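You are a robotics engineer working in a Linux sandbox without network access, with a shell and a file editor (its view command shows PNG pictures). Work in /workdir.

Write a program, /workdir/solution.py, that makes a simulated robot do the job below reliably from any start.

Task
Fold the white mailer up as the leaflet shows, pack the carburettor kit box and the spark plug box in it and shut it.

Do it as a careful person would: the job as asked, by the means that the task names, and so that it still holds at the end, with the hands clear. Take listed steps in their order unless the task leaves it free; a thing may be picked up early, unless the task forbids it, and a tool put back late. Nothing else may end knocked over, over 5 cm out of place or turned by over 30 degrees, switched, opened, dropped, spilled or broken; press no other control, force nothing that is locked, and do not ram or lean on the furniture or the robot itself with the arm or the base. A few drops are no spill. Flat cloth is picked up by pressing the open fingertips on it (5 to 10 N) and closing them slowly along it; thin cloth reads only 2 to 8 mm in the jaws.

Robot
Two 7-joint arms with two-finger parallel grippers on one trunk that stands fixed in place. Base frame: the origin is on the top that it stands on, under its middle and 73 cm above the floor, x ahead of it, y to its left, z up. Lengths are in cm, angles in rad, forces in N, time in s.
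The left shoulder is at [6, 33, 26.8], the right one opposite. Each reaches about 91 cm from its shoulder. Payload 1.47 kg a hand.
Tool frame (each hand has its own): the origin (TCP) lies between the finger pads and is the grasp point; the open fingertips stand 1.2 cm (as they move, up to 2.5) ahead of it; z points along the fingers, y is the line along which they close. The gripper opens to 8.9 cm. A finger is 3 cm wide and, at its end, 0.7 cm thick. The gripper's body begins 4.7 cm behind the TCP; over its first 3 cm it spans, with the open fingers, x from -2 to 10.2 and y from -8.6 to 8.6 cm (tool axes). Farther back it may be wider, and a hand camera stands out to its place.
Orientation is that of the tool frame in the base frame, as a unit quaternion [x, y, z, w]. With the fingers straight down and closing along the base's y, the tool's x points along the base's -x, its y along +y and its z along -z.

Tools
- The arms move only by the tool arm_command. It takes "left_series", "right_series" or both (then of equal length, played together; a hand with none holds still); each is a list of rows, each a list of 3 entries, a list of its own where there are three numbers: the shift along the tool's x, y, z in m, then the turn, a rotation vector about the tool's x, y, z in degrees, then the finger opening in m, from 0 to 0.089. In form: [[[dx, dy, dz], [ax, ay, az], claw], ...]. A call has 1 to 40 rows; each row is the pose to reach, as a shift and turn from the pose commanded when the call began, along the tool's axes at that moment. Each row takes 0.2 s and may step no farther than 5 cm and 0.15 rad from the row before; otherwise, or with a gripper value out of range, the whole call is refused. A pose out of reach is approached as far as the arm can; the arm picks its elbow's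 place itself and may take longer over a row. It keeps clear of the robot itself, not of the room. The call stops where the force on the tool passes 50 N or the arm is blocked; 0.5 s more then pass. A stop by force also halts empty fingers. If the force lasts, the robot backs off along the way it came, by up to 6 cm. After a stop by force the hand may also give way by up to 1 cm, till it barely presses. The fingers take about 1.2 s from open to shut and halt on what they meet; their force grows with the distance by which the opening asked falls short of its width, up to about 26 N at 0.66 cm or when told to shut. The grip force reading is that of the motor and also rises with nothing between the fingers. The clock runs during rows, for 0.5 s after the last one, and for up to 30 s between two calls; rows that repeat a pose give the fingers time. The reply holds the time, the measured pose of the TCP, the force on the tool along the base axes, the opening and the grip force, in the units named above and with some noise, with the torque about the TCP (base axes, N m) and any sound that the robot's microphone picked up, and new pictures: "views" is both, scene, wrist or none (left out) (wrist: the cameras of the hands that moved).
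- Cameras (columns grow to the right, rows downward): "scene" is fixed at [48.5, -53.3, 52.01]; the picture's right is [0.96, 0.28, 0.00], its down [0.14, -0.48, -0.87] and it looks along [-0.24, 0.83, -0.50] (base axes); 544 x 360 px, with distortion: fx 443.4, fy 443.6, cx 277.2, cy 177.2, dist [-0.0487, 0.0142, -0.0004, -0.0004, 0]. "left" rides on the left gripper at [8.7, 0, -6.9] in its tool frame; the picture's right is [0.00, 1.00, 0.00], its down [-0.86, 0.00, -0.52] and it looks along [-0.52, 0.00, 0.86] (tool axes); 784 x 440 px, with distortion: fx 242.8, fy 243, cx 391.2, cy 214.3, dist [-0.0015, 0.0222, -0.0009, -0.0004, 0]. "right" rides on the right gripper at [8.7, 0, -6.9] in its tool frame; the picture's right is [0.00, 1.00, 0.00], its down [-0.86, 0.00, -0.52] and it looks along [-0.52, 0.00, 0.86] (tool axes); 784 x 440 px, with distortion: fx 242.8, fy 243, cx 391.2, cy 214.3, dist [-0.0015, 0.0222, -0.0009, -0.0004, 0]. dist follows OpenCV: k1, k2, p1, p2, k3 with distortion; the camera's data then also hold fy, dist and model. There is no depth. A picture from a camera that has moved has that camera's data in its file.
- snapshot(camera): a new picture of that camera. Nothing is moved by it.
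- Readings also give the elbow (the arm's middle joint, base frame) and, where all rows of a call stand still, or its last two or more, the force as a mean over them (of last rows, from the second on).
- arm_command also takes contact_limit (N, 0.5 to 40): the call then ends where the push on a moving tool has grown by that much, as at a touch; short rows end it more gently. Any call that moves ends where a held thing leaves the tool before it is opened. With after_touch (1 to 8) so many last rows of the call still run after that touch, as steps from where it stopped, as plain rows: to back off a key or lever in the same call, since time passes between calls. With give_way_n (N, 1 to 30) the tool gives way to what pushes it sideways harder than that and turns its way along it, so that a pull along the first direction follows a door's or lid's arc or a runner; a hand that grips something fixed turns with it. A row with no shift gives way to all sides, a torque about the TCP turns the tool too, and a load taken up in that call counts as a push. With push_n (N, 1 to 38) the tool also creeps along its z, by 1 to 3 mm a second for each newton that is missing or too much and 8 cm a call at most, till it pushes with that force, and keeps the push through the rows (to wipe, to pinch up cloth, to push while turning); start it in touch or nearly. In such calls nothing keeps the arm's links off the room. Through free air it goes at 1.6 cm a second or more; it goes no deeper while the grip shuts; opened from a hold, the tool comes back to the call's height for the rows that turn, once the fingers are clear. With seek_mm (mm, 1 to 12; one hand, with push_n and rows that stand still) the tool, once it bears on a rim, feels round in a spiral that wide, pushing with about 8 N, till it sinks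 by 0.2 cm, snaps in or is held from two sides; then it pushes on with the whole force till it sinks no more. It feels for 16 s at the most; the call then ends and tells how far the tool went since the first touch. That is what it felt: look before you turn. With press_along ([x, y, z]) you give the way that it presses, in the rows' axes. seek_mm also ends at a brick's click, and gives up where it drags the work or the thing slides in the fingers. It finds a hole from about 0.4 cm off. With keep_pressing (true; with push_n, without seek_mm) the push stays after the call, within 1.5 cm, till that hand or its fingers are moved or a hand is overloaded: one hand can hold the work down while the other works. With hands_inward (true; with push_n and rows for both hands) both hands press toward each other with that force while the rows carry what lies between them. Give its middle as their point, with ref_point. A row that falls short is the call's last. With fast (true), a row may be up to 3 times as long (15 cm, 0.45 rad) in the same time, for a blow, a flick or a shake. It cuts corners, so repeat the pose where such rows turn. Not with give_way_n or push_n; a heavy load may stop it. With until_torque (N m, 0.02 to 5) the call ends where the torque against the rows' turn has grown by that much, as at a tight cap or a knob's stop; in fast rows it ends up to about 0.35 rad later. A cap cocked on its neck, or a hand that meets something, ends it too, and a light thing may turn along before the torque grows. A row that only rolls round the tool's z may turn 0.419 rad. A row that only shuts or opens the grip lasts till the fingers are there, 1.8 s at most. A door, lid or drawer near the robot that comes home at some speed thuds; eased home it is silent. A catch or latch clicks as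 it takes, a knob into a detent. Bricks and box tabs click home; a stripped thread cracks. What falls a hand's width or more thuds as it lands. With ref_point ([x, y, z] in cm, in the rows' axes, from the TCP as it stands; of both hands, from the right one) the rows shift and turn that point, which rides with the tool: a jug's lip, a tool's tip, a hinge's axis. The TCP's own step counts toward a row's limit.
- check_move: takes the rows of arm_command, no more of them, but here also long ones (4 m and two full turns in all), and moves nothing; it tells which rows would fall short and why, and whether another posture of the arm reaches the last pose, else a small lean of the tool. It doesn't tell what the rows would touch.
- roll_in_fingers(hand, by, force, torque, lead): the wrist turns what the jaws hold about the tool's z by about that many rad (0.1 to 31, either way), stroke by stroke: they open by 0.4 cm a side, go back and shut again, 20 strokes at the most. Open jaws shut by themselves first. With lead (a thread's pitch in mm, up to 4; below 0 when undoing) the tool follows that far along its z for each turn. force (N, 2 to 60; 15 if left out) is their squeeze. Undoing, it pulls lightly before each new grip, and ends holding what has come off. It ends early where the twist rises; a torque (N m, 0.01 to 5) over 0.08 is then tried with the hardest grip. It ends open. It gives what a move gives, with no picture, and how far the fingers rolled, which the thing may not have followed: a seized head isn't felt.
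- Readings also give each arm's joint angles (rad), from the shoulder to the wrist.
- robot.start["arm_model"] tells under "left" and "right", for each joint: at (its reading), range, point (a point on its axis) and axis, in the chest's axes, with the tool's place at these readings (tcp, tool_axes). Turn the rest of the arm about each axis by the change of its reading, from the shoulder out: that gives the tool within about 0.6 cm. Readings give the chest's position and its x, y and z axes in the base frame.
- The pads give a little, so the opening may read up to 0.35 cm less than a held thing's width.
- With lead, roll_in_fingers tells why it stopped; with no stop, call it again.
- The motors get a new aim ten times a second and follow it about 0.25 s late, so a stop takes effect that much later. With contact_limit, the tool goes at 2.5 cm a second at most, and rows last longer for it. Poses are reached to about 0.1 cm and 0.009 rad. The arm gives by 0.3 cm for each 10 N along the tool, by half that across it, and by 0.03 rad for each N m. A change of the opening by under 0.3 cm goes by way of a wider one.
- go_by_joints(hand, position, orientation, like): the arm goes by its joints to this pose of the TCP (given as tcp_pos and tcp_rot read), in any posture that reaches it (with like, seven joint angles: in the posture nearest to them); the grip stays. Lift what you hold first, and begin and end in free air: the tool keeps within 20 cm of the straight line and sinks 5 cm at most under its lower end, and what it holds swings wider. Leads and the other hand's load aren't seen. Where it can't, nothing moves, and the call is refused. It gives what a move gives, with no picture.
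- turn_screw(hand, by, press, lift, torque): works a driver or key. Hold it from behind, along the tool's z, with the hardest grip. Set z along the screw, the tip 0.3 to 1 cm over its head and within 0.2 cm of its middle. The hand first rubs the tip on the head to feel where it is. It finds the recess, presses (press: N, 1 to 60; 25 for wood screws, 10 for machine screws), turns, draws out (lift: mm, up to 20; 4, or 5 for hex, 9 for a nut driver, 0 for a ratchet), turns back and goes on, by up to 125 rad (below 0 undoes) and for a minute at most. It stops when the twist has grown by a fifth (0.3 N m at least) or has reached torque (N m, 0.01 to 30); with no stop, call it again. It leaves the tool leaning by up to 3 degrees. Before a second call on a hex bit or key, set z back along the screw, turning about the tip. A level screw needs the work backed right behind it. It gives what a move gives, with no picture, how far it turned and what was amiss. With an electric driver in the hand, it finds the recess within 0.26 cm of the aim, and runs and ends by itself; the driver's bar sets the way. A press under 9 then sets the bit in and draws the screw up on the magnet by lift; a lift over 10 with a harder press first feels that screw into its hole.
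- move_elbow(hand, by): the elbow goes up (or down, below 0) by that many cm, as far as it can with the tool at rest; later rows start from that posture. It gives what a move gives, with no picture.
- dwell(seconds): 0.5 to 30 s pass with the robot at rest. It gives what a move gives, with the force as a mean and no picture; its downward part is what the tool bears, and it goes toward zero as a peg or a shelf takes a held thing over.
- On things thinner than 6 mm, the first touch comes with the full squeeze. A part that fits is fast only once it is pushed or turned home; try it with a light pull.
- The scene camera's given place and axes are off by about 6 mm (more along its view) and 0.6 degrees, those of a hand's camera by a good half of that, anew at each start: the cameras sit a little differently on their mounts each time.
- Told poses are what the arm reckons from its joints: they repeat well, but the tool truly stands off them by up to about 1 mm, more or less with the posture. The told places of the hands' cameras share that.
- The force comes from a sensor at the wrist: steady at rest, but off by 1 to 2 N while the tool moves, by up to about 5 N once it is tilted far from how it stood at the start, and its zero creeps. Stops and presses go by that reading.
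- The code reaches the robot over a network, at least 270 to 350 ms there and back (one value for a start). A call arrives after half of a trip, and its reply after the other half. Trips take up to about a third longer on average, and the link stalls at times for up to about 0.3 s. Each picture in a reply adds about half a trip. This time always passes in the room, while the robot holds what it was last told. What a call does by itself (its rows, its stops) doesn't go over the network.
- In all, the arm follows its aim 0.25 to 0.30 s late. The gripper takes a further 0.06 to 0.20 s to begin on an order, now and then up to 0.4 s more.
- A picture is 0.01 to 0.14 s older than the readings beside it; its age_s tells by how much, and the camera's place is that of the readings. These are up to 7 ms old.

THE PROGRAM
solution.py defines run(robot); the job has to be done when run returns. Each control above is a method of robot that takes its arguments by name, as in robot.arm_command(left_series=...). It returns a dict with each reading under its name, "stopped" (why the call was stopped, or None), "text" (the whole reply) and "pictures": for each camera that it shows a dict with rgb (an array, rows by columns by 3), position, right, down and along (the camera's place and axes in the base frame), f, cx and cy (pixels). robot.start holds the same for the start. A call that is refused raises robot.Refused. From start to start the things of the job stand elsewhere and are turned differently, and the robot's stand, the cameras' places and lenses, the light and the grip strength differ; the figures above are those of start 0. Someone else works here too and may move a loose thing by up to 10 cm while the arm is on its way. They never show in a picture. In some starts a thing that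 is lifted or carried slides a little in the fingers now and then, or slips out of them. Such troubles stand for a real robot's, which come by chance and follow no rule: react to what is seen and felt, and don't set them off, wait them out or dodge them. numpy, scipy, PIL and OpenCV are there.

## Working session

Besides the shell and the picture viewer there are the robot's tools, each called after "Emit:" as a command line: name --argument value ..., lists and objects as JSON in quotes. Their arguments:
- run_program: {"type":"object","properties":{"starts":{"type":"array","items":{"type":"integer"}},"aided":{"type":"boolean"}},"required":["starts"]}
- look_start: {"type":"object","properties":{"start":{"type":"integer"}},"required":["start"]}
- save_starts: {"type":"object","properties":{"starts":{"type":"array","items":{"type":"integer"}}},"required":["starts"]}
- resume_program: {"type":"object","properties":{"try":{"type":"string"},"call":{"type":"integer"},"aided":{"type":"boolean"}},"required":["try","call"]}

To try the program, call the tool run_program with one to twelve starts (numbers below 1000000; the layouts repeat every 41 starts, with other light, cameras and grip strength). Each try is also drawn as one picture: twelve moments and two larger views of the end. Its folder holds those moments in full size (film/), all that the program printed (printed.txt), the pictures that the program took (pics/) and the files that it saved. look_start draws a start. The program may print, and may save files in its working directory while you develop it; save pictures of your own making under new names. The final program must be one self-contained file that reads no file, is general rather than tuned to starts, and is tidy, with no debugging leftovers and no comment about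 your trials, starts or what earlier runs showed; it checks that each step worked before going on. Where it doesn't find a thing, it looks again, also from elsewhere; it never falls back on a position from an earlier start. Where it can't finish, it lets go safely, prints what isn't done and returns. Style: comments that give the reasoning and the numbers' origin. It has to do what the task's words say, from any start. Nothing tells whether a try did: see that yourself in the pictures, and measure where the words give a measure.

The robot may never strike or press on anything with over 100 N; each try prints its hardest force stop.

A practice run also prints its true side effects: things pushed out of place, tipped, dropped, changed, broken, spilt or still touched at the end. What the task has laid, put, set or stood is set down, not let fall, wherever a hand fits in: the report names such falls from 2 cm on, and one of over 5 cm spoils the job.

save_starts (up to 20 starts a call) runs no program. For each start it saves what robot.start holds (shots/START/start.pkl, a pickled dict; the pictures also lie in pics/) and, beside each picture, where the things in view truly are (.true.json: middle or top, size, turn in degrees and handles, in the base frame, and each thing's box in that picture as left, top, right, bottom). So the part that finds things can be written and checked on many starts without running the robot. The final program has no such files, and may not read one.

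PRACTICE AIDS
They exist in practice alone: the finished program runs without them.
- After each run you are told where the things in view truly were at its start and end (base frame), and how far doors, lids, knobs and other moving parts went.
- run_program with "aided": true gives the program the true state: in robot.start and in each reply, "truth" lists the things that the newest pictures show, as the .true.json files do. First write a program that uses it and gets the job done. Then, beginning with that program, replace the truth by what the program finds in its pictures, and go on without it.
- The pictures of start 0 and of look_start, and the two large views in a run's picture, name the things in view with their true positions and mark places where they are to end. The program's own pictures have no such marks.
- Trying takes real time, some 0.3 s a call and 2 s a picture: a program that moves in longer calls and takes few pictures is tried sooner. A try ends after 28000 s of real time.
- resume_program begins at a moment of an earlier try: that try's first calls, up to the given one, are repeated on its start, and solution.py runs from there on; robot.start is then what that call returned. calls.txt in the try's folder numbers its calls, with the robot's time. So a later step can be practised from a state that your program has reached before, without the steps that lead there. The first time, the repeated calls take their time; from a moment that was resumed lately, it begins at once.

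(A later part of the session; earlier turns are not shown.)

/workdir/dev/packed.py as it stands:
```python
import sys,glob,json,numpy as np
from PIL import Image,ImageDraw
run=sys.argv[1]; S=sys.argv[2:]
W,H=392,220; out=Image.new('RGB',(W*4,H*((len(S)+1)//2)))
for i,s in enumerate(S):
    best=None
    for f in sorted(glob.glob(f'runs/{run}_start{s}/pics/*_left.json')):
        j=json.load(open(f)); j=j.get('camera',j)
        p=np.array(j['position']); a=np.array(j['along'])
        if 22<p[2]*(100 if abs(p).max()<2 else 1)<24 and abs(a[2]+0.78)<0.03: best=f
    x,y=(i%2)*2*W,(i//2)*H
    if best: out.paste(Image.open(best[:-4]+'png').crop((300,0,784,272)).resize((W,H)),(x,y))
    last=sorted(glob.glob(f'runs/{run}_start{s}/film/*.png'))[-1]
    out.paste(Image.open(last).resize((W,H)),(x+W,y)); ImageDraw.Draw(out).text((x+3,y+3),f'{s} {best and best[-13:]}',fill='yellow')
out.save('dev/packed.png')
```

```bash
cd /workdir; sed -n 1,480p src/f_job.py
```

```text
# ---------------------------------------------------------------- the job

# A hand needs some 24 cm from its own column, and the lid must clear the pole, so the mailer is
# slid and turned between the steps.  These places leave the arms the widest margins.
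Places = namedtuple('Places', 'hand_over lead_in spread lead_out work pack tuck square shut parking')
# Where the lid lies toward the robot, the leaflet stands behind it and there is room ahead.
ROOMY = Places(hand_over=Frame(25, 4, 95),                              # either hand reaches the front wall
               lead_in=[], spread=Frame(27, 12, 160), lead_out=[],      # the back wall is creased; ways to and from
               work={1: Frame(26, -3, 67), -1: Frame(26.5, 1, 112)},    # each side is rolled
               pack=Frame(26.5, 1, 112), tuck=Frame(26.5, 1, 112),
               square=Frame(27, 0, 90),                                 # both hands reach the lid's wings
               shut=Frame(27, -4, 90),                                  # the left hand gets behind the box
               parking={1: [(26, y) for y in (38, 44, 50, 56, 62)], -1: [(26, -34)]})   # for cartons in the way
# Where it lies away from the robot, the leaflet stands ahead (x > 42), and the bench may end at
# a wall on the right (y < -50), with clutter before it (x > 21, y < -18).  The blank is turned
# close to the robot, so that its flap cannot hook the leaflet's end.
CRAMPED = Places(hand_over=Frame(22, 10, 90), lead_in=[Frame(16.3, 9, 155), Frame(17.1, 14.2, 160)], spread=Frame(18, 14.5, 160),
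                 lead_out=[Frame(22.3, 12.2, 145), Frame(26.9, 9.5, 130), Frame(31.5, 12, 90)],
                 work={1: Frame(28.5, 17, 88), -1: Frame(26, 25, 88)},
                 pack=Frame(24, 8, 85), tuck=Frame(24.5, 12.5, 115), square=Frame(23.5, 6, 85), shut=Frame(23.5, 0, 91),
                 parking={1: [(26, y) for y in (50, 56, 62)], -1: [(28, -27)]})

PRY_V = -5              # the front wall is pried beside its notch, across from the hand's own side
FLAP_U = 2              # the side flaps are pushed here, where the hand clears the lid
SLACK = 2               # the fingers open this much wider than a carton
TRAY = {'front': 85, 'back': 89.5, **dict.fromkeys(itertools.product(('outer', 'top', 'inner', 'front ear', 'back ear'), HAND), 90)}
IN_REACH = -0.05        # the least `ease` worth a try: the arm's model is good to some 0.6 cm
TOUCH = 8               # N; a descent ends on anything that it meets with this force


class Job:
    def __init__(self, robot):
        self.arms = Arms(robot)
        self.go = self.arms.go
        self.errors = {hand: np.zeros(6) for hand in SIDE}
        self.mailer = self.places = None
        self.views = []         # the pictures of the last look
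        self.cartons = {}
        self.blocked = []       # poses that a hand did not get to, and does not try again

    # ------------------------------------------------------------ looking

    def view(self, hand):
        picture = self.arms.robot.snapshot(camera=hand)['pictures'][hand]
        return View(hand, picture, self.arms.capsules(hand), self.errors[hand])

    def look(self, *hands, loose=(), guesses=(), thorough=False):
        """Measure the mailer, and its `loose` folds, from where the hands are.  If it is not as
        expected, try other guesses, other folds and places ever farther off."""
        views = self.views = [self.view(hand) for hand in hands]

        def fitted(start):
            return refine(views, refine(views, start, loose), loose, widest=0.4)

        def refolded():
            return [best.bent({name: best.folds.get(name, 0) + by}) for name in loose for by in (-40, -25, -12, 12, 25, 40)]

        best = fitted(self.mailer)
        for starts in (lambda: guesses, refolded, lambda: search_places(views, self.mailer, 2.8, 8, 0.7),
                       lambda: search_places(views, self.mailer, 13.2, 40, 1.2), refolded):
            if best.support > 0.5 and not thorough:
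                break
            best = max([best, *map(fitted, starts())], key=lambda fit: fit.support + 0.03 * (fit is best))
        need(best.support > 0.35, 'the mailer is not to be seen as it should be')
        self.mailer = best
        return best

    def home(self, *hands, opening=None):
        for hand in hands:
            self.arms.travel(hand, self.arms.home[hand]._replace(claw=opening))

    def survey(self):
        """Find the blank and the cartons.  The blank's known outline, seen from three sides and
        heights, also shows how each camera truly sits."""
        for _ in range(3):
            self.home(LEFT, RIGHT, opening=8.9)
            views = [self.view(hand) for hand in SIDE]
            for hand, side in SIDE.items():
                for place, axes in (((30, 9 + 5 * side, 13), tool(0)),
                                    ((27, 9 + side, 20), tool(-90 * side, 20, 90 * side)),
                                    ((32, 9 - side, 14), tool(180, 31, 0))):
                    self.go(hand, Pose(np.array(place, float), axes, None), WAIT)
                    views.append(self.view(hand))
                self.home(hand)
            if self.find_blank(views):
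                break
        else:
            raise Failed('the flat mailer is not to be found')
        self.places = ROOMY if sin(self.mailer.yaw) > 0 else CRAMPED
        if self.places is CRAMPED:
            self.arms.mind_wall(-50.3)
            self.home(RIGHT)
        for kind in (CARBURETTOR_KIT, SPARK_PLUG):
            self.cartons[kind] = find_carton(views, kind) or self.seek_carton(kind)

    def find_blank(self, views):
        def fitted(guess):
            for error in self.errors.values():
                error[:] = 0
            guess = search_places(views[2:], guess, 2.1, 6, 0.7)[0]
            return refine(views, refine(views, guess, calibrate=True), calibrate=True, widest=0.5)

        guesses = search_places(views[3::3], Mailer(22, 10, 90, {}), 26, 180, 2.0)
        self.mailer = fitted(max(guesses, key=lambda guess: fitted(guess).support))
        # If the blank was moved meanwhile, the pictures disagree.
        agree = [refine([view], self.mailer, widest=0.3) for view in views[2:]]
        return self.mailer.support > 0.6 and all(fit.support > 0.5 and fit.near(self.mailer, 0.5, 1.5) for fit in agree)

    def seek_carton(self, kind):
        """Look for a carton from above each side of the bench, and from behind each column."""
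        for x, y, camera, lean in ((30, 36, 0, 0), (34, 20, 0, 10), (30, 20, 180, 31), (32, 46, 150, 31), (26, 56, 30, 10), (20, 60, 100, 15)):
            for hand, side in SIDE.items():
                pose = Pose(np.array([x, side * y, 24.0]), tool(side * camera, lean, side * camera + 180 * (camera > 0)), 8.9)
                if side < 0 and (y > 50 or self.arms.model[hand].ease(pose) < 0.1):
                    continue
                self.arms.travel(hand, pose)
                carton = find_carton([self.view(hand)], kind)
                self.home(hand)
                if carton:
                    return carton
        raise Failed(f'the {kind.name} is not to be found')

    # ------------------------------------------------------------ holding and letting go

    def is_blocked(self, pose):
        return any(np.linalg.norm(pose.p - other.p) < 1 and np.abs(pose.R - other.R).max() < 0.1 for other in self.blocked)

    def approach(self, hand, pose):
        """Travel to a pose; should that fail, the pose stays listed as blocked."""
        self.blocked.append(pose)
        self.arms.travel(hand, pose)
        self.blocked.pop()

    def pinches(self, hand, thickness=2 * CARD):
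        return -0.15 < self.arms.opening(hand) - thickness < 0.4

    def take_hold(self, what, hands, grip, wide, away, thickness=2 * CARD, loose=()):
        """Look from `away` cm before a part of the mailer, then grip it.  `grip(side, opening)`
        gives the pose on the mailer as last seen."""
        def both(way, **options):
            return self.arms.together({hand: way(SIDE[hand]) for hand in hands}, **options)

        planned = self.mailer
        both(lambda side: [backed(grip(side, wide), away), WAIT])
        need(self.look(LEFT, RIGHT, loose=loose).near(planned, 3, 10), 'the mailer has been moved')
        both(lambda side: [backed(grip(side, wide), 5.5)])
        need(both(lambda side: [grip(side, wide)], contact_limit=TOUCH), f'a finger ran into {what}')
        both(lambda side: [WAIT, grip(side, 0), WAIT, WAIT])
        need(all(self.pinches(hand, thickness) for hand in hands), f'the fingers missed {what}')

    def let_go(self, hand, opening, away=9):
        self.go(hand, claw(opening), WAIT, WAIT, backed(self.arms.aim[hand], away)._replace(claw=None))

    def carry(self, hand, panel, *goals):
        """Move the holding hand so that the mailer goes through these states."""
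        self.go(hand, *[self.mailer.riding(panel, self.arms.aim[hand], goal) for goal in goals])
        self.mailer = goals[-1]

    def slide(self, hand, *frames):
        self.carry(hand, 'floor', *[self.mailer.at(step) for step in self.mailer.way_to(*frames)])

    def bend(self, hand, panel, angle):
        self.carry(hand, panel, *[self.mailer.bent({panel: a}) for a in steps(self.mailer.folds[panel], angle, 7)])

    def withdraw(self):
        """Wherever the hands are, set down what they carry, open them and draw them back."""
        for hand in SIDE:
            pose, opening = self.arms.pose(hand), self.arms.opening(hand)
            self.arms.aim[hand] = pose._replace(claw=self.arms.aim[hand].claw)
            with suppress(Failed):
                if self.arms.aim[hand].claw == 0 and opening > 1.7:
                    self.go(hand, Pose(np.r_[pose.p[:2], 2.7], None, None), contact_limit=3)
            with suppress(Failed):
                if pose.p[2] < 20:
                    self.let_go(hand, min(8.9, opening + 2))
                    self.go(hand, raised(self.arms.aim[hand], max(0, 18 - self.arms.aim[hand].p[2])))
        self.home(LEFT, RIGHT, opening=8.9)

    # ------------------------------------------------------------ the cartons

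    @staticmethod
    def carton_grip(carton, camera, lean, u, height=0.0, opening=0):
        """Across the carton's width at u, leaning toward its +u end.  The fingers' lowest
        corner stays clear of the blank, which may lie beside it."""
        tips = [u, 0, carton.lift + 0.4 + 1.5 * sin(lean) + height]
        return carton.pose(tips, tool(camera, lean, 0), max(opening, carton.width), opening)

    @staticmethod
    def carton_way(carton, goal):
        """Straight out from beside the columns first."""
        out = Frame(max(carton.o[0], 24), carton.o[1], carton.yaw)
        return [carton.at(frame) for frame in [carton] + carton.way_to(out, goal)]

    @staticmethod
    def clear_of_clutter(pose, carton):
        """Things up to 9 cm high stand about the back of the bench (x < 14) beyond the left
        column (y > 43), though not within some 7 cm of a carton's middle.  This is how far a
        hand keeps from where they could be."""
        corners = np.array([[14, max(43, carton.o[1] + 7), 9], [min(14, carton.o[0] - 8), 43, 9]])
        return min(((end - corners) * [1, -1, 1]).max(1).min() - radius for *ends, radius in hand_capsules(pose) for end in ends)

    @staticmethod
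    def clear_of_tray(poses, tray):
        """How far a hand keeps from the mailer's standing parts; a brush on the lid tips it over."""
        points = [(point, point, 0.5) for point in tray.world(tray.edges()[::3]) if point[2] > 1]
        return min(capsule_gaps(hand_capsules(pose), points).min() for pose in poses) if points else np.inf

    def room(self, poses, carton, tray):
        """The margin, on the scale of `ease`, that a hand has near a carton."""
        return min(0.13 + min(self.clear_of_clutter(pose, carton) for pose in poses) / 25, self.clear_of_tray(poses, tray) / 10)

    def plan_move(self, carton, goals, grips, tray, enough=0.25):
        """The hand, the carton's end, the grip and the goal with which a move is easiest."""
        best = (-np.inf,)
        # More than 20 cm into the other half, the other arm is in the way.
        hands = [HAND[side] for side in sorted(HAND, key=lambda side: -side * carton.o[1])
                 if min(side * place.o[1] for place in [carton] + goals) > -20]
        for hand, grip, end in itertools.product(hands, grips, (0, 180)):
            start = carton.changed([0, 0, end])
            model, low = self.arms.model[hand], self.carton_grip(start, *grip, 0, carton.width + SLACK)
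            pick = [backed(raised(low, 5.5), 10)._replace(claw=8.9), raised(low, 2.5), low]
            if self.is_blocked(low):
                continue
            room = self.room(pick, carton, tray)
            if min(room, model.ease(*pick)) <= best[0]:
                continue
            for goal in goals:
                low_way = self.carton_way(start, self.beside(carton, tray) if goal.near(tray, HALF_WIDTH, 1) else goal)
                ease = min(room, self.clear_of_tray([self.carton_grip(place, *grip, 2) for place in low_way], tray) / 10,
                           model.ease(*pick, *[self.carton_grip(place, *grip, 2) for place in self.carton_way(start, goal)[::-7][::-1]]))
                if ease > best[0]:
                    best = (ease, hand, start, grip, goal)
                if ease > enough:
                    return best
        return best

    def draw_out(self, carton):
        """Where the fingers cannot get round a carton, as by a column, shut fingertips on one of
        its corners draw it out."""
        hand = LEFT if carton.o[1] > 0 else RIGHT
        model, best = self.arms.model[hand], (-np.inf,)
        corners = carton.world(list(itertools.product(*[(size / 2 - 0.9, 0.9 - size / 2) for size in carton.kind.size[:2]], [0])))
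        corner = max(corners, key=lambda point: segment_gaps(point, point, *np.array([COLUMN[hand][0][:2], POLE[0][:2]], float).swapaxes(0, 1)).min())
        away = 9 * unit(unit(corner - COLUMN[hand][0][0]) + 1.5 * X)
        for lean, toward, camera in itertools.product((25, 40), range(-90, 91, 30), (0, 90, 180, 270)):
            axes = tool(toward + camera, lean, toward)
            low = Frame(0, 0, 90).pose(corner + (carton.height + tip_reach(axes, Z)) * Z, axes)
            poses = [raised(backed(low, 8), 6), low, low._replace(p=low.p + away)]
            if self.room(poses, carton, self.mailer) > best[0] and not self.is_blocked(poses[0]):
                best = max(best, (min(self.room(poses, carton, self.mailer), model.ease(*poses)), *poses), key=lambda way: way[0])
        need(best[0] > -0.15, f'the {carton.kind.name} is out of reach')
        _, high, low, _ = best
        self.approach(hand, high)
        self.press(hand, *self.mailer.local(corner)[:2], self.mailer.R.T @ low.R, 4, carton.height)
        drawn = self.arms.aim[hand]._replace(p=self.arms.aim[hand].p + away)
        self.go(hand, drawn, WAIT, raised(drawn, 12), step=0.8)
        self.home(hand, opening=8.9)

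    def pick(self, kind, plan):
        """Take hold of a carton as `plan(carton)` says; look first, as it may have been moved."""
        for _ in range(5):
            ease, *how = plan(self.cartons[kind])
            need(ease > IN_REACH, f'the {kind.name} is out of reach')
            hand, carton, grip, goal = how
            wide = carton.width + SLACK
            above = self.carton_grip(carton, *grip, 2.5, wide)
            self.blocked.append(self.carton_grip(carton, *grip, 0, wide))
            self.arms.travel(hand, backed(raised(above, 3), 10)._replace(claw=8.9))
            self.blocked.pop()
            self.go(hand, backed(above, 7)._replace(claw=8.9), WAIT)
            seen = find_carton([self.view(hand)], kind, carton)
            if seen and abs(wrap(seen.yaw - carton.yaw)) > 90:
                seen = seen.changed([0, 0, 180])
            if seen and seen.near(carton, 1.5, 12):
                carton = seen
                low = self.carton_grip(carton, *grip, 0, wide)
                self.go(hand, claw(wide), WAIT, WAIT)
                if self.go(hand, raised(low, 2.5), low, contact_limit=TOUCH):
                    self.go(hand, WAIT, self.carton_grip(carton, *grip), WAIT, WAIT)
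                    if self.holds(hand, carton):
                        return hand, carton, grip, goal
                else:
                    self.blocked.append(low)
                self.go(hand, claw(wide), WAIT)
                seen = None
            self.go(hand, backed(raised(self.arms.aim[hand], 4), 8))
            self.home(hand, opening=8.9)
            self.cartons[kind] = seen or self.seek_carton(kind)
        raise Failed(f'the {kind.name} cannot be gripped')

    def holds(self, hand, carton):
        return abs(self.arms.opening(hand) - carton.width + 0.1) < 0.55

    def set_down(self, hand, carton, grip):
        """Lower a held carton till it stands, which it does sooner if it slid in the fingers."""
        self.go(hand, self.carton_grip(carton, *grip, -0.25), contact_limit=3)
        self.go(hand, WAIT, claw(carton.width + 1.2), WAIT, WAIT)

    def swept(self):
        """Points on the bench that the blank, or a hand close above the bench, will pass."""
        places, start, turn = self.places, self.mailer, self.turn_left()
        flat = start.edges()[::4]
        tray = flat[flat[:, 0] > -12]
        points = [start.world(flat)]
        if turn:
            points += [Frame(x, start.o[1], yaw).world(flat) for yaw in start.yaw + np.linspace(0, turn, 20) for x in (start.o[0], 19)]
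            start = Frame(21, start.o[1], start.yaw + turn)
        points += [frame.world(flat) for frame in start.way_to(*places.lead_in, places.spread)]
        points += [frame.world(tray) for frame in places.spread.way_to(*places.lead_out, places.work[-1], places.work[1])]
        points += [start.world([(u, v, 0) for u in (14, 17) for v in (-8, -5, -2)])]
        points += [frame.world([sided(side, u, v, 0) for u in (-1, 5) for v in (25, 28)]) for side, frame in places.work.items()]
        return np.vstack(points)

    def park(self, kind, obstacles):
        """Shift a carton, just clear of the bench, to a free spot where it is easy to pick."""
        def plan(carton):
            side = 1 if carton.o[1] > (self.mailer.o[1] if self.places is ROOMY else -20) else -1
            spots = [Frame(x, y, 90 + turn) for x, y in self.places.parking[side] for turn in (0, -40, 40)]
            free = [spot for spot in spots if carton.at(spot).gaps(obstacles).min() > 2.5]
            # Leaning the wrist away from a column takes the arm out of its tightest bend.
            return self.plan_move(carton, free[:6] or [max(spots, key=lambda spot: carton.at(spot).gaps(obstacles).min())],
                                  [(0, 25, 0), (0, 38, 2.5), (0, 25, 3), (0, 25, -2.5), (0, 12, 0), (180, 20, 0), (180, 45, 2.5)], self.mailer)

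        for _ in range(3):
            if plan(self.cartons[kind])[0] > IN_REACH:
                break
            self.draw_out(self.cartons[kind])
            self.cartons[kind] = self.seek_carton(kind)
        hand, carton, grip, goal = self.pick(kind, plan)
        self.go(hand, *[self.carton_grip(place, *grip, 0.9) for place in self.carton_way(carton, goal)], WAIT)
        need(self.holds(hand, carton), f'the {kind.name} slipped out of the fingers')
        self.cartons[kind] = carton.at(goal)
        self.set_down(hand, carton.at(goal), grip)
        self.go(hand, raised(self.arms.aim[hand], 13))
        self.home(hand, opening=8.9)

    def make_room(self):
        for kind in self.cartons:
            for _ in range(3):
                carton = self.cartons[kind]
                if carton.gaps(self.swept()).min() > 1.5 and self.packing_plan(carton, self.mailer.at(self.places.pack, TRAY))[0] > 0.15:
                    break
                self.park(kind, self.swept())

    @staticmethod
    def packed(kind, tray):
        """The cartons lie side by side across the tray, where the open hand fits between the
        side walls, and leave the walls free for the wings and the tuck."""
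        return Carton(*tray.world([-0.6, 1.9 if kind == CARBURETTOR_KIT else -3.7, 0])[:2], tray.yaw, kind, 2 * CARD)

    @staticmethod
    def beside(carton, tray):
        """Where a carton rises to go in: on its own side of the tray, in front of the wings."""
        return carton.at(Frame(*tray.world(sided(np.sign(tray.local(carton.o)[1]), 4, 19, 0))[:2], tray.yaw))

    def packing_plan(self, carton, tray):
        # With less lean the hand meets the lid, with more the front wall.
        return self.plan_move(carton, [self.packed(carton.kind, tray)], [(0, 28, -1), (0, 18, -1)], tray)

    def pack(self):
        for _ in range(5):
            self.arms.together({hand: [self.mailer.pose(sided(side, 3, 11.5, 15), tool(0, 8, 0), 6), WAIT] for hand, side in SIDE.items()})
            self.look(LEFT, RIGHT)
            missing = [kind for kind in self.cartons if not any(self.lies_inside(view, kind) for view in self.views)]
            self.home(LEFT, RIGHT)
            if not missing:
                return
            self.restore(self.places.pack)
            self.put_in(missing[0])
        raise Failed('a box does not get into the mailer')

    def put_in(self, kind):
        if self.packing_plan(self.cartons[kind], self.mailer)[0] < 0.1:
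            self.park(kind, self.mailer.world(self.mailer.edges()))
        hand, carton, grip, _ = self.pick(kind, lambda carton: self.packing_plan(carton, self.mailer))
        # The carton travels low, in case it slips, and goes over the side wall with 2 cm to spare.
        beside = self.beside(carton, self.mailer)
        self.go(hand, *[self.carton_grip(place, *grip, 2.8) for place in self.carton_way(carton, beside)], WAIT)
        for _ in range(3):
            tray = self.look(LEFT, RIGHT)
            carton = self.packed(kind, tray)
            need(self.holds(hand, carton), f'the {kind.name} slipped out of the fingers')
            self.go(hand, self.carton_grip(beside, *grip, 8.6), self.carton_grip(carton, *grip, 8.3), self.carton_grip(carton, *grip, 7))
            if self.go(hand, self.carton_grip(carton, *grip, 2), contact_limit=TOUCH):
                self.set_down(hand, carton, grip)
                self.go(hand, backed(self.arms.aim[hand], 12))
                self.go(hand, self.mailer.pose(sided(SIDE[hand], 3, 11.5, 15), tool(0, 8, 0), 6))
                return
            self.go(hand, self.carton_grip(carton, *grip, 8.3), self.carton_grip(beside, *grip, 8.6), WAIT)
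        self.go(hand, self.carton_grip(beside, *grip, 2.8), contact_limit=3)
        raise Failed(f'the {kind.name} does not go down into the mailer')

    def lies_inside(self, view, kind):
        """Whether the carton's colour shows low down between the tray's walls."""
        spots = np.stack(np.meshgrid(np.arange(-4.5, 4.6, 0.25), np.arange(-8, 8.1, 0.25), [kind.size[2] + 2 * CARD]), -1).reshape(-1, 3)
        spots = self.mailer.world(spots[~self.mailer.hides(spots, units(self.mailer.local(view.eye) - spots))])
        area = view.sample(np.float32(coloured(view, kind)), view.project(spots[view.sees(spots)])).sum() * 0.25 ** 2
        return area > 2.0

    # ------------------------------------------------------------ the front and back walls

    def push_on(self, hand, direction):
        return self.mailer.R.T @ self.arms.force(hand) @ direction

    def press(self, hand, u, v, axes, force, height=2 * CARD):
        """Hold a flat panel down with shut fingers.  The arm gives about 1 cm for 30 N, and also
        sideways; that is made up for, as a fingertip that slides under load jams."""
        at = self.mailer.pose
        tips = np.array([u, v, height + tip_reach(axes, Z)])
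        self.go(hand, at(tips + 3 * Z, axes), WAIT)
        need(self.go(hand, at(tips + 0.7 * Z, axes), WAIT, WAIT, contact_limit=TOUCH), 'something lies on the card')
        idle, tips = self.arms.force(hand), tips - min(0.35, force / 20) * Z
        for _ in range(9):
            self.go(hand, at(tips, axes), WAIT, WAIT, step=0.3)
            felt = (self.arms.force(hand) - idle) @ self.mailer.R
            if felt[2] > max(force - 4, 0.7 * force):
                return
            tips = tips + [*np.clip(0.03 * felt[:2], -0.2, 0.2), -min(0.45, (force - felt[2]) / 25)]
        raise Failed('the card cannot be held down')

    def turn_left(self):
        """How far the blank is yet to turn, anticlockwise, for its front wall to be in reach."""
        return 0 if abs(wrap(self.mailer.yaw - 90)) < (90 if self.places is ROOMY else 30) else (80 - self.mailer.yaw) % 360

    def turned_blank(self, pivot, angle):
        return self.mailer.at(Frame(*(pivot + rot(Z, angle) @ (self.mailer.o - pivot))[:2], self.mailer.yaw + angle))

    def clear_ahead(self, pose):
        """How far a hand keeps from where the leaflet, which leans back, could be, and from the
        clutter, which begins a hand's breadth beyond the blank's flaps."""
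        return min(min(41.5 + 0.7 * z - x, max(21 - x, y + 30 - self.mailer.o[1], z - 9)) - radius
                   for *ends, radius in hand_capsules(pose) for x, y, z in ends)

    def pushes(self, hand, pivot):
        """The ways in which a hand can push the blank round by the side of a flap: a pose before
        the edge, and then one for each further 10 degrees."""
        edges = [((4.77, 19, 0), 0), ((-23.5, 7.75, 0), 90), ((-17.5, 13.6, 0), 90), ((-4.77, -19, 0), 180)]
        for (point, facing), camera in itertools.product(edges, (0, 90, 180, 270)):
            # The fingertips trail, and brush the bench; else they wedge onto the card.
            axes, outward = tool(camera, 22, facing + 180), rot(Z, facing) @ X
            tips = point + tip_reach(axes, outward) * outward + (tip_reach(axes, Z) - 0.03) * Z
            poses = [self.mailer.pose(tips + outward, axes)]
            for angle in np.arange(0, min(61, self.turn_left() + 5), 10):
                pose = self.mailer.carried(self.mailer.pose(tips, axes), self.turned_blank(pivot, angle))
                if self.clear_ahead(pose) < 1 or self.arms.model[hand].ease(raised(poses[0], 12), poses[-1], pose, raised(pose, 12)) < 0.12:
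                    break
                poses.append(pose)
            if len(poses) > 2 and not self.is_blocked(raised(poses[0], 12)):
                yield poses

    def plan_stroke(self, pivots):
        """The best push that one hand can make while the other pins the blank: the pivot, the
        pushing hand, its poses and the axes of the pinning hand."""
        best, worth = None, 0
        for pivot, (hand, holder) in itertools.product(pivots, ((LEFT, RIGHT), (RIGHT, LEFT))):
            pins = [Frame(0, 0, 90).pose(pivot + Z, tool(camera, lean, toward))
                    for lean, toward, camera in itertools.product((20, 35), range(0, 360, 60), (0, 90, 180, 270))]
            pins = [pin for pin in pins if not self.is_blocked(raised(pin, 11)) and self.arms.model[holder].ease(raised(pin, 11), pin) > 0.12]
            for poses, pin in itertools.product(list(self.pushes(hand, pivot)) if pins else [], pins):
                # Straight away from its shoulder, an arm tends to dig the fingertips in.
                share = 0.4 if unit(poses[2].p - poses[1].p) @ unit(poses[1].p - COLUMN[hand][0][0]) > 0.85 else 1
                if share * (len(poses) - 2) > worth:
                    free = list(itertools.takewhile(lambda pose: capsule_gaps(hand_capsules(pose), hand_capsules(pin)).min() > 2
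                                                    and self.arms.gap_between({hand: pose, holder: pin}) > 3, poses))
                    if share * (len(free) - 2) > worth:
                        best, worth = (pivot, hand, free, pin), share * (len(free) - 2)
            if worth >= min(4, self.turn_left() // 10):
                break
        return best

    def turn_blank(self):
        """Card slides as easily under a finger as on the bench, so it cannot be dragged.  It is
        pinned lightly with one hand instead, and pushed round by its cut edges with the other."""
        for _ in range(10):
            ear_is_clear = self.mailer.world([5.5, -13.75, 0])[0] > 7
            if not self.turn_left() or (self.turn_left() < 50 and ear_is_clear and self.plan_prying()[0] > 0.12):
                return
            # Turned about this point, the blank also moves out from the pole, as far as its flap
            # lets it, which sweeps past the leaflet at a yaw of 12 degrees.
            outward = np.interp(wrap(self.mailer.yaw), [-60, 0], [17, 21]) - self.mailer.o[0]
```

```bash
cd /workdir; ls runs | tail -20; cat runs/078_start43/printed.txt; tail -32 runs/078_start43/calls.txt | cut -c1-200; grep -n "CARBURETTOR_KIT =\|SPARK_PLUG =" -A1 src/*.py; cat dev/inject.py; cat dev/final.py
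```

```text
077_start70
077_start74
077_start75
077_start78
077_start79
077_start80
078_start119
078_start120
078_start42
078_start43
078_start47
078_start48
078_start59
078_start65
078_start67
078_start68
078_start71
078_start81
079_start36
079_start43
Trouble: the carburettor kit box is out of reach.
Trouble: the carburettor kit box is out of reach.
Trouble: the carburettor kit box is out of reach.
Trouble: the carburettor kit box is out of reach.
Trouble: the carburettor kit box is out of reach.
Not done: raise the front and back walls; fold the ears and the first side wall; fold the second side wall; pack the two boxes; bend the tuck; shut the lid with its wings and tuck inside.
20 41.3 s go_by_joints
21 70.7 s go_by_joints
22 72.2 s arm_command
23 72.5 s snapshot
24 74.5 s arm_command
25 79.2 s arm_command
26 81.4 s arm_command
27 83.7 s arm_command
28 85.1 s arm_command
29 86.9 s go_by_joints
30 88.3 s arm_command
31 89.4 s go_by_joints
32 89.7 s snapshot
33 91.5 s go_by_joints
34 95.5 s go_by_joints
35 96.6 s go_by_joints
36 96.9 s snapshot
37 97.3 s snapshot
38 128.4 s go_by_joints
39 129.4 s go_by_joints
40 129.7 s snapshot
41 130.2 s snapshot
42 161.4 s go_by_joints
43 162.5 s go_by_joints
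44 162.8 s snapshot
45 163.3 s snapshot
46 194.4 s go_by_joints
47 195.5 s go_by_joints
48 195.8 s snapshot
49 196.3 s snapshot
50 227.4 s go_by_joints
51 228.5 s go_by_joints
src/c_card.py:162:CARBURETTOR_KIT = Kind('carburettor kit box', (8.0, 4.8, 1.8), 1)
src/c_card.py:163:SPARK_PLUG = Kind('spark plug box', (8.2, 2.4, 2.1), -1)
src/c_card.py-164-

class Stop(BaseException): pass
_draw=Job.draw_out
def ddraw(j,c):
    print('draw',c.kind.name,np.round(c.o[:2],1),round(c.yaw),'true',j.arms.robot.T.get(c.kind.name,{}).get('centre'),'call',j.arms.robot.n); _draw(j,c)
    n=j.seek_carton(c.kind); print('  ->',np.round(n.o[:2],1),round(n.yaw),j.arms.robot.T.get(c.kind.name,{}).get('centre'))
Job.draw_out=ddraw
_mr=Job.make_room
def dmr(j):
    if abs(j.mailer.o[0]-26.8)>.5 or abs(j.mailer.o[1]-2.5)>.5:
        for k,c in list(j.cartons.items()):
            if np.hypot(c.o[0]-6,abs(c.o[1])-33)<14.5: j.draw_out(c)
    else: _mr(j)
    raise Stop
Job.make_room=dmr
_run=run
def run(robot):
    try: _run(robot)
    except Stop: print('stopped for test')
import glob,ast
s='\n\n\n'.join(open(f).read().strip('\n') for f in sorted(glob.glob('/workdir/src/[a-z]_*.py')))+'\n'
ast.parse(s); open('/workdir/solution.py','w').write(s)
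```

```bash
cd /workdir; python dev/packed.py 078 120 119 42 47 67 68 71 81 48 59; grep -n "class Carton" -A48 src/c_card.py
```

```text
166:class Carton(Frame):
167-    """A small box lying flat, with its length along u."""
168-
169-    def __init__(self, x, y, yaw, kind, lift=0.0):
170-        super().__init__(x, y, yaw)
171-        self.kind, self.lift, self.support = kind, lift, 0.0
172-        self.length, self.width, self.height = kind.size
173-        along = np.linspace(-0.9, 0.9, 12)[:, None]
174-        self.faces = np.repeat([(a * first, b * second) for first, second in ((Y, Z), (X, Z), (X, Y))
175-                                for a in (1, -1) for b in (1, -1)], len(along), 0)
176-        self.way = np.cross(self.faces[:, 0], self.faces[:, 1])
177-        self.unit_points = self.faces.sum(1) + self.way * np.tile(along, (12, 1))
178-
179-    def at(self, frame):
180-        return Carton(*frame.o[:2], frame.yaw, self.kind, self.lift)
181-
182-    def changed(self, change, loose=()):
183-        return self.at(Frame(*self.o[:2] + change[:2], self.yaw + change[2]))
184-
185-    def edges(self):
186-        return (self.unit_points + Z) * self.kind.size / 2 + self.lift * Z
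187-
188-    def edges_seen_from(self, eye):
189-        ray = units(self.local(eye) - self.edges())
190-        shows = np.flatnonzero(np.maximum(dots(ray, self.faces[:, 0]), dots(ray, self.faces[:, 1])) > 0)
191-        across = units(np.cross(ray, self.way))
192-        across *= -np.sign(dots(across, self.faces.sum(1)))[:, None]
193-        ends = dots(ray, self.faces[:, 0]) * dots(ray, self.faces[:, 1]) < 0
194-        return shows, np.zeros((len(shows), 3)), across[shows], ends[shows]
195-
196-    def gaps(self, points):
197-        """How far points on the bench are from its footprint."""
198-        outside = np.abs(self.local(points)[:, :2]) - np.array(self.kind.size[:2]) / 2
199-        return np.linalg.norm(np.maximum(outside, 0), axis=1)
200-
201-    def tint(self, view):
202-        return self.kind.warm * view.warmth / 0.6
203-
204-
```

View /workdir/dev/packed.png

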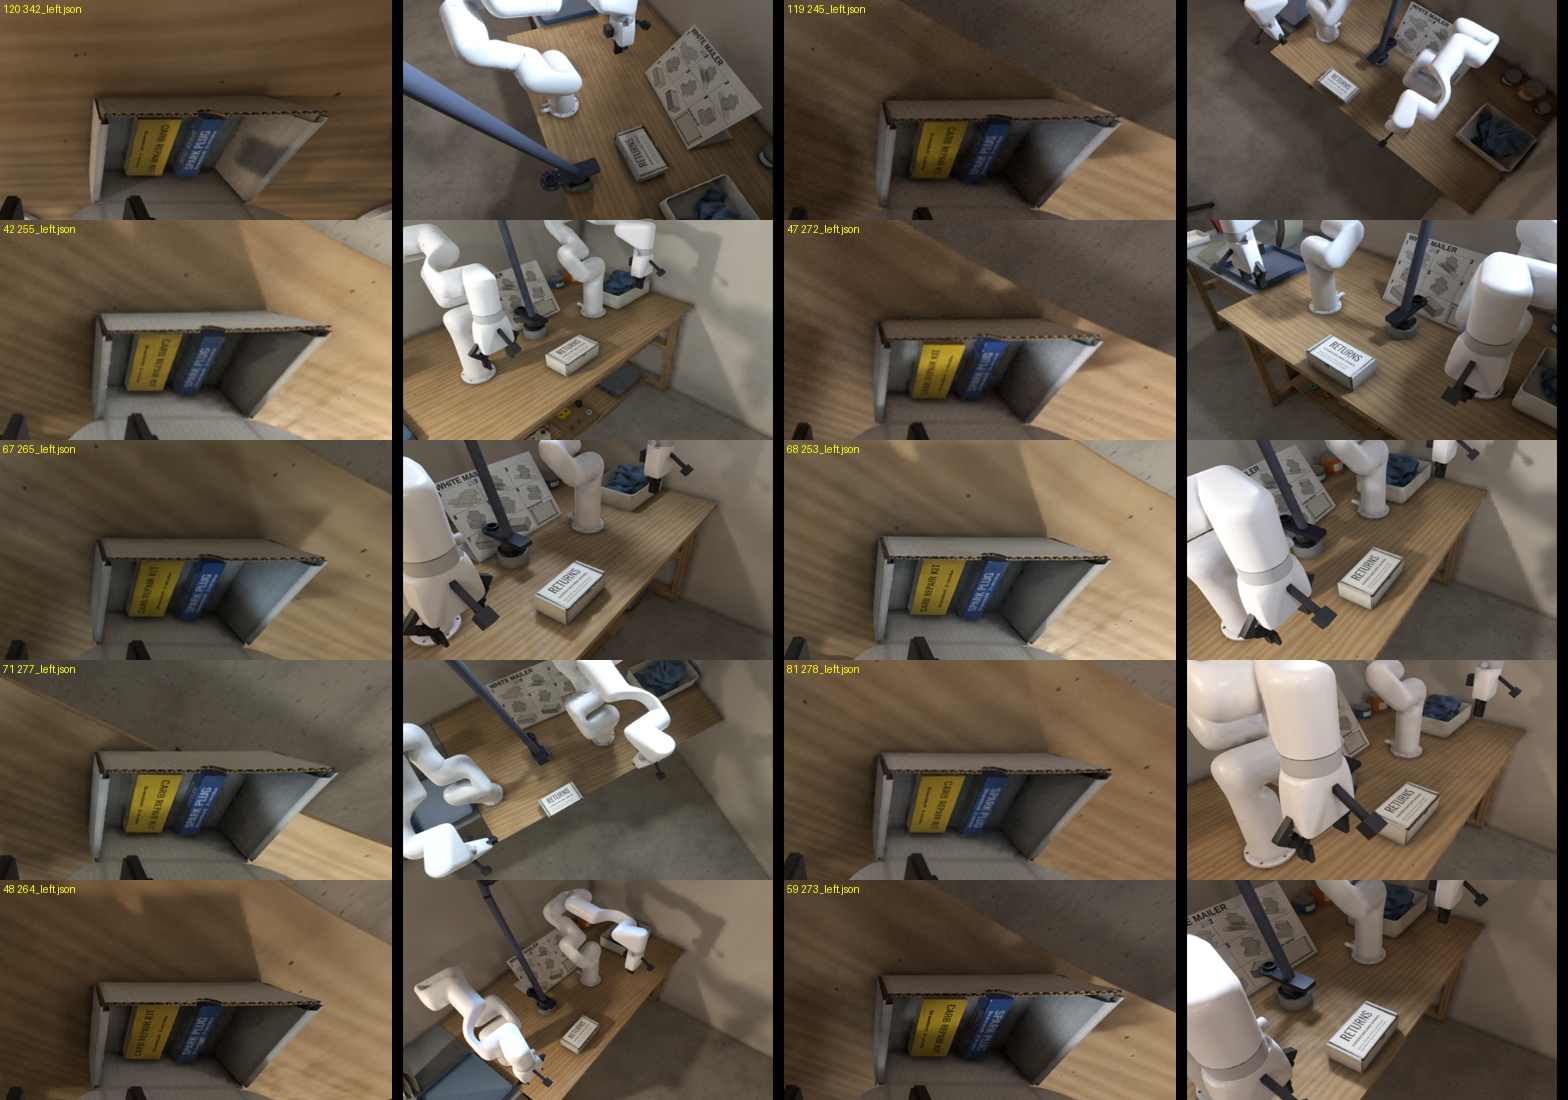

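```bash
cd /workdir; ls runs/078_start43 runs/078_start43/pics | head -60; cat runs/079_start43/printed.txt; cat runs/079_start43/log.txt | tail -20; python dev/mont.py 2>&1 | tail -3; cat dev/mont.py
```

```text
runs/078_start43:
calls.txt
film
film.png
pics
printed.txt
solution.py

runs/078_start43/pics:
000_left.json
000_left.png
000_right.json
000_right.png
000_scene.json
000_scene.png
006_left.json
006_left.png
007_right.json
007_right.png
009_left.json
009_left.png
012_left.json
012_left.png
014_left.json
014_left.png
018_right.json
018_right.png
021_right.json
021_right.png
023_right.json
023_right.png
029_left.json
029_left.png
040_left.json
040_left.png
046_left.json
046_left.png
047_right.json
047_right.png
051_left.json
051_left.png
052_right.json
052_right.png
056_left.json
056_left.png
057_right.json
057_right.png
061_left.json
061_left.png
062_right.json
062_right.png
stopped for test
9 17.1 survey:844 attempt:1727 l[26.98, 10.02, 20.02] F[0.0, 0.2, 0.0] w8.88 q4=2.81 q7=-1.107 el[-6.0, 43.0, 52.0] []
11 21.3 survey:844 attempt:1727 l[32.01, 8.01, 13.98] F[-0.3, 0.7, 0.3] w8.88 q4=2.173 q7=-2.73 el[13.0, 27.0, 55.0] []
13 25.7 home:832 survey:846 l[30.01, 36.05, 23.97] F[0.0, -0.1, -0.2] w8.88 q4=2.681 q7=-0.12 el[-12.0, 31.0, 50.0] []
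14 29.0 survey:844 attempt:1727 r[29.93, 4.07, 12.98] F[-0.4, 0.2, 0.1] w8.88 q4=2.295 q7=1.059 el[11.0, -28.0, 56.0] []
16 33.1 survey:844 attempt:1727 r[27.0, 8.02, 20.03] F[-0.2, 0.1, -0.1] w8.88 q4=2.409 q7=-0.895 el[3.0, -31.0, 56.0] []
18 37.2 survey:844 attempt:1727 r[31.97, 10.0, 13.97] F[0.1, 0.3, 0.3] w8.88 q4=1.691 q7=-2.279 el[22.0, -23.0, 50.0] []
20 41.2 home:832 survey:846 r[29.96, -36.0, 23.97] F[-0.2, 0.4, 0.3] w8.88 q4=2.683 q7=-0.122 el[-12.0, -31.0, 50.0] []
20 survey sup 0.91 at [26.8, 2.5] 100 err u0.04 v-0.11 y0.4
== raise_walls 20 41.2
21 62.6 pick:1030 park:1091 l[26.28, 41.43, 16.17] F[0.3, 0.2, 0.3] w8.88 q4=2.527 q7=0.309 el[4.0, 32.0, 56.0] []
22 64.0 pick:1032 park:1091 l[25.37, 39.78, 10.83] F[0.0, 0.7, 0.3] w8.88 q4=2.649 q7=0.279 el[6.0, 33.0, 57.0] []
24 66.3 pick:1039 park:1091 l[25.37, 39.8, 10.84] F[0.2, 0.2, 0.2] w6.8 q4=2.651 q7=0.283 el[6.0, 33.0, 57.0] []
25 71.0 pick:1040 park:1091 l[23.17, 36.0, 2.77] F[0.3, 0.4, 0.4] w6.8 q4=2.819 q7=0.209 el[10.0, 35.0, 56.0] []
26 73.2 pick:1041 park:1091 l[23.26, 36.3, 3.15] F[0.3, 0.8, 0.3] w4.72 q4=2.813 q7=0.215 el[9.0, 35.0, 56.0] []
27 77.5 park:1092 make_room:1105 l[29.9, 38.02, 4.08] F[0.0, 0.2, -0.2] w4.72 q4=2.471 q7=-0.042 el[16.0, 35.0, 55.0] []
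28 79.0 set_down:1058 park:1095 l[29.95, 38.03, 3.16] F[0.4, 0.6, 0.9] w4.72 q4=2.47 q7=-0.035 el[17.0, 36.0, 54.0] ["stopped in row 1 (left hand): the force on the tool changed by as much as was asked; the commanded pose now lies on the row's line, as far along as th"]
29 81.0 set_down:1059 park:1095 l[29.94, 38.02, 3.15] F[0.1, 0.7, 0.1] w6.05 q4=2.47 q7=-0.035 el[17.0, 36.0, 54.0] []
30 82.7 park:1096 make_room:1105 l[29.88, 37.96, 16.16] F[0.4, 0.4, 0.3] w6.0 q4=2.379 q7=-0.113 el[8.0, 33.0, 57.0] []
31 84.6 home:832 park:1097 l[29.95, 35.97, 24.03] F[0.2, 0.7, 0.6] w6.05 q4=2.684 q7=-0.122 el[-13.0, 31.0, 50.0] []
32 86.2 home:832 park:1097 l[29.95, 35.98, 24.01] F[0.1, 0.3, 0.3] w8.88 q4=2.684 q7=-0.122 el[-12.0, 31.0, 50.0] []
    encoder.setimage(im.im, extents)
    ~~~~~~~~~~~~~~~~^^^^^^^^^^^^^^^^
ValueError: cannot write empty image
import sys
from PIL import Image,ImageDraw
W,H=588,330; files=sys.argv[2:]
out=Image.new('RGB',(W*3,H*((len(files)+2)//3)))
for i,f in enumerate(files):
    out.paste(Image.open(f'/workdir/runs/{sys.argv[1]}/pics/{f}.png').resize((W,H)),((i%3)*W,(i//3)*H)); ImageDraw.Draw(out).text(((i%3)*W+3,(i//3)*H+3),f,fill='yellow')
out.save('/workdir/dev/m.png')
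```

```bash
cd /workdir; python dev/mont.py 078_start43 029_left 040_left 046_left
```

```text
(no output)
```

View /workdir/dev/m.png

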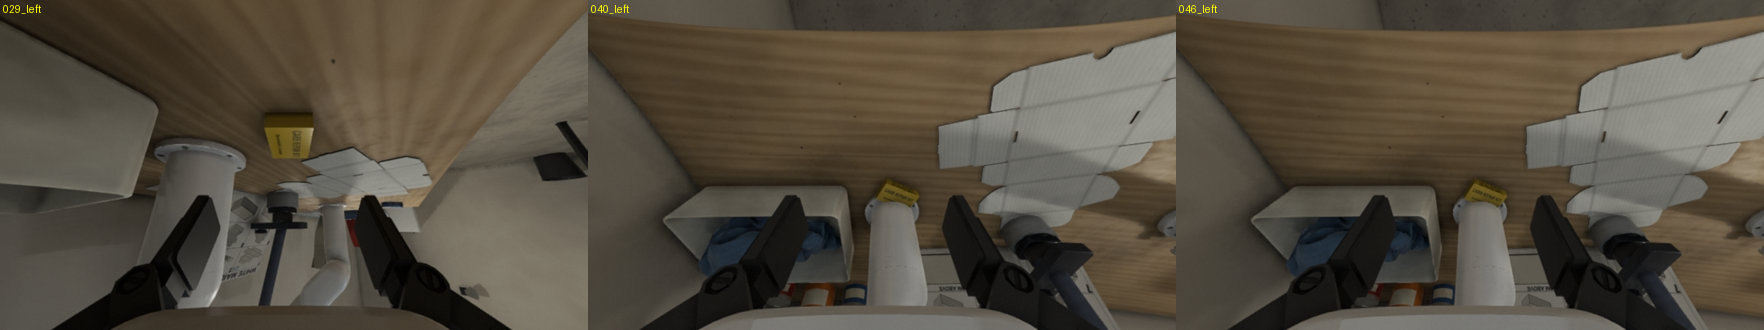

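```bash
cd /workdir; cat dev/plan41.py | head -50; sed -n 120,183p src/d_eyes.py; cat dev/mk.py
```

```text
import sys,json,glob,time
from multiprocessing import Pool
exec(open('/workdir/dev/dry.py').read().split("if __name__")[0])
def one(n):
    T={}
    for f in glob.glob(f'/workdir/shots/{n}/pics/*.true.json'):
        d=json.load(open(f)); d=d if isinstance(d,list) else d.get('things',d)
        for t in d: T[t['name']]=t
    m=T['white mailer']; j=DryJob(Mailer(*m['centre'][:2],m['yaw'],{})); j.home(LEFT,RIGHT,opening=8.9); out=f'{n}:'
    tray=j.mailer.at(j.places.pack,TRAY)
    for kind in (CARBURETTOR_KIT,SPARK_PLUG):
        if kind.name not in T: out+=' ?'; continue
        t=T[kind.name]; c=Carton(*t['centre'][:2],t['yaw']+90,kind); j.cartons[kind]=c
        free=c.gaps(j.swept()).min()>1.5
        t0=time.time(); new=j.packing_plan(c,tray); t0=time.time()-t0; old=j.packing_plan(c,Mailer(*tray.o[:2],tray.yaw,{}))
        out+=f' | {kind.name[0]} ({c.o[0]:.0f},{c.o[1]:.0f}) {"free" if free else "SWEPT"} {old[0]:.2f}>{new[0]:.2f}'
        if not free or new[0]<=.15:
            def pick(kind,plan):
                e,h,c,g,goal=plan(j.cartons[kind]); pick.s=f' park {e:.2f} {h[0]}->{goal.o[1]:.0f}'; return h,c,g,goal
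            j.pick=pick; j.park(kind,j.swept()); out+=pick.s+f' then {j.packing_plan(j.cartons[kind],tray)[0]:.2f}'
    return out
if __name__=='__main__':
    for o in Pool().map(one,range(41)): print(o)
    for window in np.geomspace(widest, 0.15, 8):
        shapes = [thing] + [thing.changed(change, loose) for change in 0.1 * np.eye(own)]
        shapes = [(shape, shape.edges()) for shape in shapes]
        jacobian, misses, weights = [], [], []
        for view in views:
            numbers, offset, normal, miss, weight = match_edges(view, thing, window)
            points = [shape.world(edges[numbers] + offset) for shape, edges in shapes]
            moved = [view.project(p) for p in points[1:]]
            moved += [view.project(points[0], view.error + change * (hand == view.hand))
                      for hand in errors for change in 0.1 * np.eye(6)]
            jacobian.append(dots(np.array(moved) - view.project(points[0]), normal).T / 0.1)
            misses.append(miss)
            weights.append(weight)
        jacobian, misses, weights = map(np.concatenate, (jacobian, misses, weights))
        change, so_far = np.zeros(len(spread)), np.concatenate([np.zeros(own), *errors.values()])
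        for _ in range(5):
            # Neighbouring points share their errors, so each counts as if good to 0.3 cm only.
            trust = weights / (1 + ((misses - jacobian @ change) / (0.35 * window)) ** 2) / 0.3 ** 2
            change = np.linalg.solve((jacobian.T * trust) @ jacobian + np.diag(spread ** -2.0),
                                     jacobian.T @ (trust * misses) - so_far / spread ** 2)
        thing = thing.changed(change[:own], loose)
        for error, by in zip(errors.values(), change[own:].reshape(-1, 6)):
            error += by
    thing.support = (weights * (np.abs(misses - jacobian @ change) < 0.12)).sum() / max(len(weights), 60)
    return thing


def coloured(view, kind):
    """The pixels that have a carton's colour: far yellower than the bench, or blue."""
    if kind.warm < 0:
        return view.warmth < -0.5
    return view.warmth > view.bench_warmth + 0.55


def carton_guesses(view, kind):
    """Places about each patch of a carton's colour.  Where its top glares, a patch is one side only."""
    mask = cv2.morphologyEx(np.uint8(coloured(view, kind)), cv2.MORPH_CLOSE, np.ones((5, 5)))
    _, _, stats, middles = cv2.connectedComponentsWithStats(mask)
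    for area, middle in zip(stats[1:, cv2.CC_STAT_AREA], middles[1:]):
        place = view.point_at(middle, 1.4)
        # The area that its top would cover, seen squarely from this far along the view.
        depth = (place - view.eye) @ view.picture['along']
        share = area / (kind.size[0] * kind.size[1] * (view.picture['f'] / depth) ** 2)
        if 0.12 < share < 4 and -8 < place[0] < 55 and abs(place[1]) < 78:
            yield from search_places([view], Carton(*place[:2], 0, kind), 4.4, 90, 0.4)


def find_carton(views, kind, expected=None):
    """The best fit of a carton, or None."""
    found = []
    for view in views:
        mask = np.float32(coloured(view, kind))
        for guess in itertools.chain([expected] if expected else [], carton_guesses(view, kind)):
            carton = refine([view], guess, widest=0.6)
            corners = carton.edges()[carton.unit_points[:, 2] == 1]
            top, around = carton.world(corners * [0.8, 0.7, 1]), carton.world(corners * [1.5, 2.5, 1])
            inner, outer = (view.sample(mask, view.project(points)).mean() for points in (top, around))
            # A fold of a blue shirt or the rim of a blue tray has no bench around it.
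            on_bench = np.median(view.sample(view.warmth, view.project(around))) > 0.4 * view.bench_warmth
            if carton.support > (0.6 - 0.25 * inner if on_bench else 0.8) and outer < 0.35 and view.sees(top).mean() > 0.7:
                found.append((carton.support + 0.2 * inner - 0.006 * np.linalg.norm(carton.o - view.eye), carton))
                if guess is expected and carton.support > 0.8:
                    return carton
    return max(found, key=lambda entry: entry[0])[1] if found else None
# usage: mk.py FIRST LAST [run folder to resume] [norescue]
import sys,glob,pickle,base64,ast
first,last=sys.argv[1:3]; st=None; call=0
if len(sys.argv)>3 and sys.argv[3]!='-':
    S=pickle.load(open(f'/workdir/runs/{sys.argv[3]}/states.pkl','rb'))[first]; st=base64.b64encode(pickle.dumps(S)).decode(); call=S['call']; print('resume at call',call)
s=''.join(open(f).read() for f in sorted(glob.glob('/workdir/src/[a-z]_*.py')))
s+=f'FIRST={first!r}; LAST={last!r}; CALL0={call}; RESCUE=False; VERBOSE={"v" in sys.argv}; STATE={st!r}\n'+open('/workdir/dev/h.py').read()+(open('/workdir/dev/inject.py').read() if 'inject' in sys.argv else '')
ast.parse(s); open('/workdir/solution.py','w').write(s)
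```

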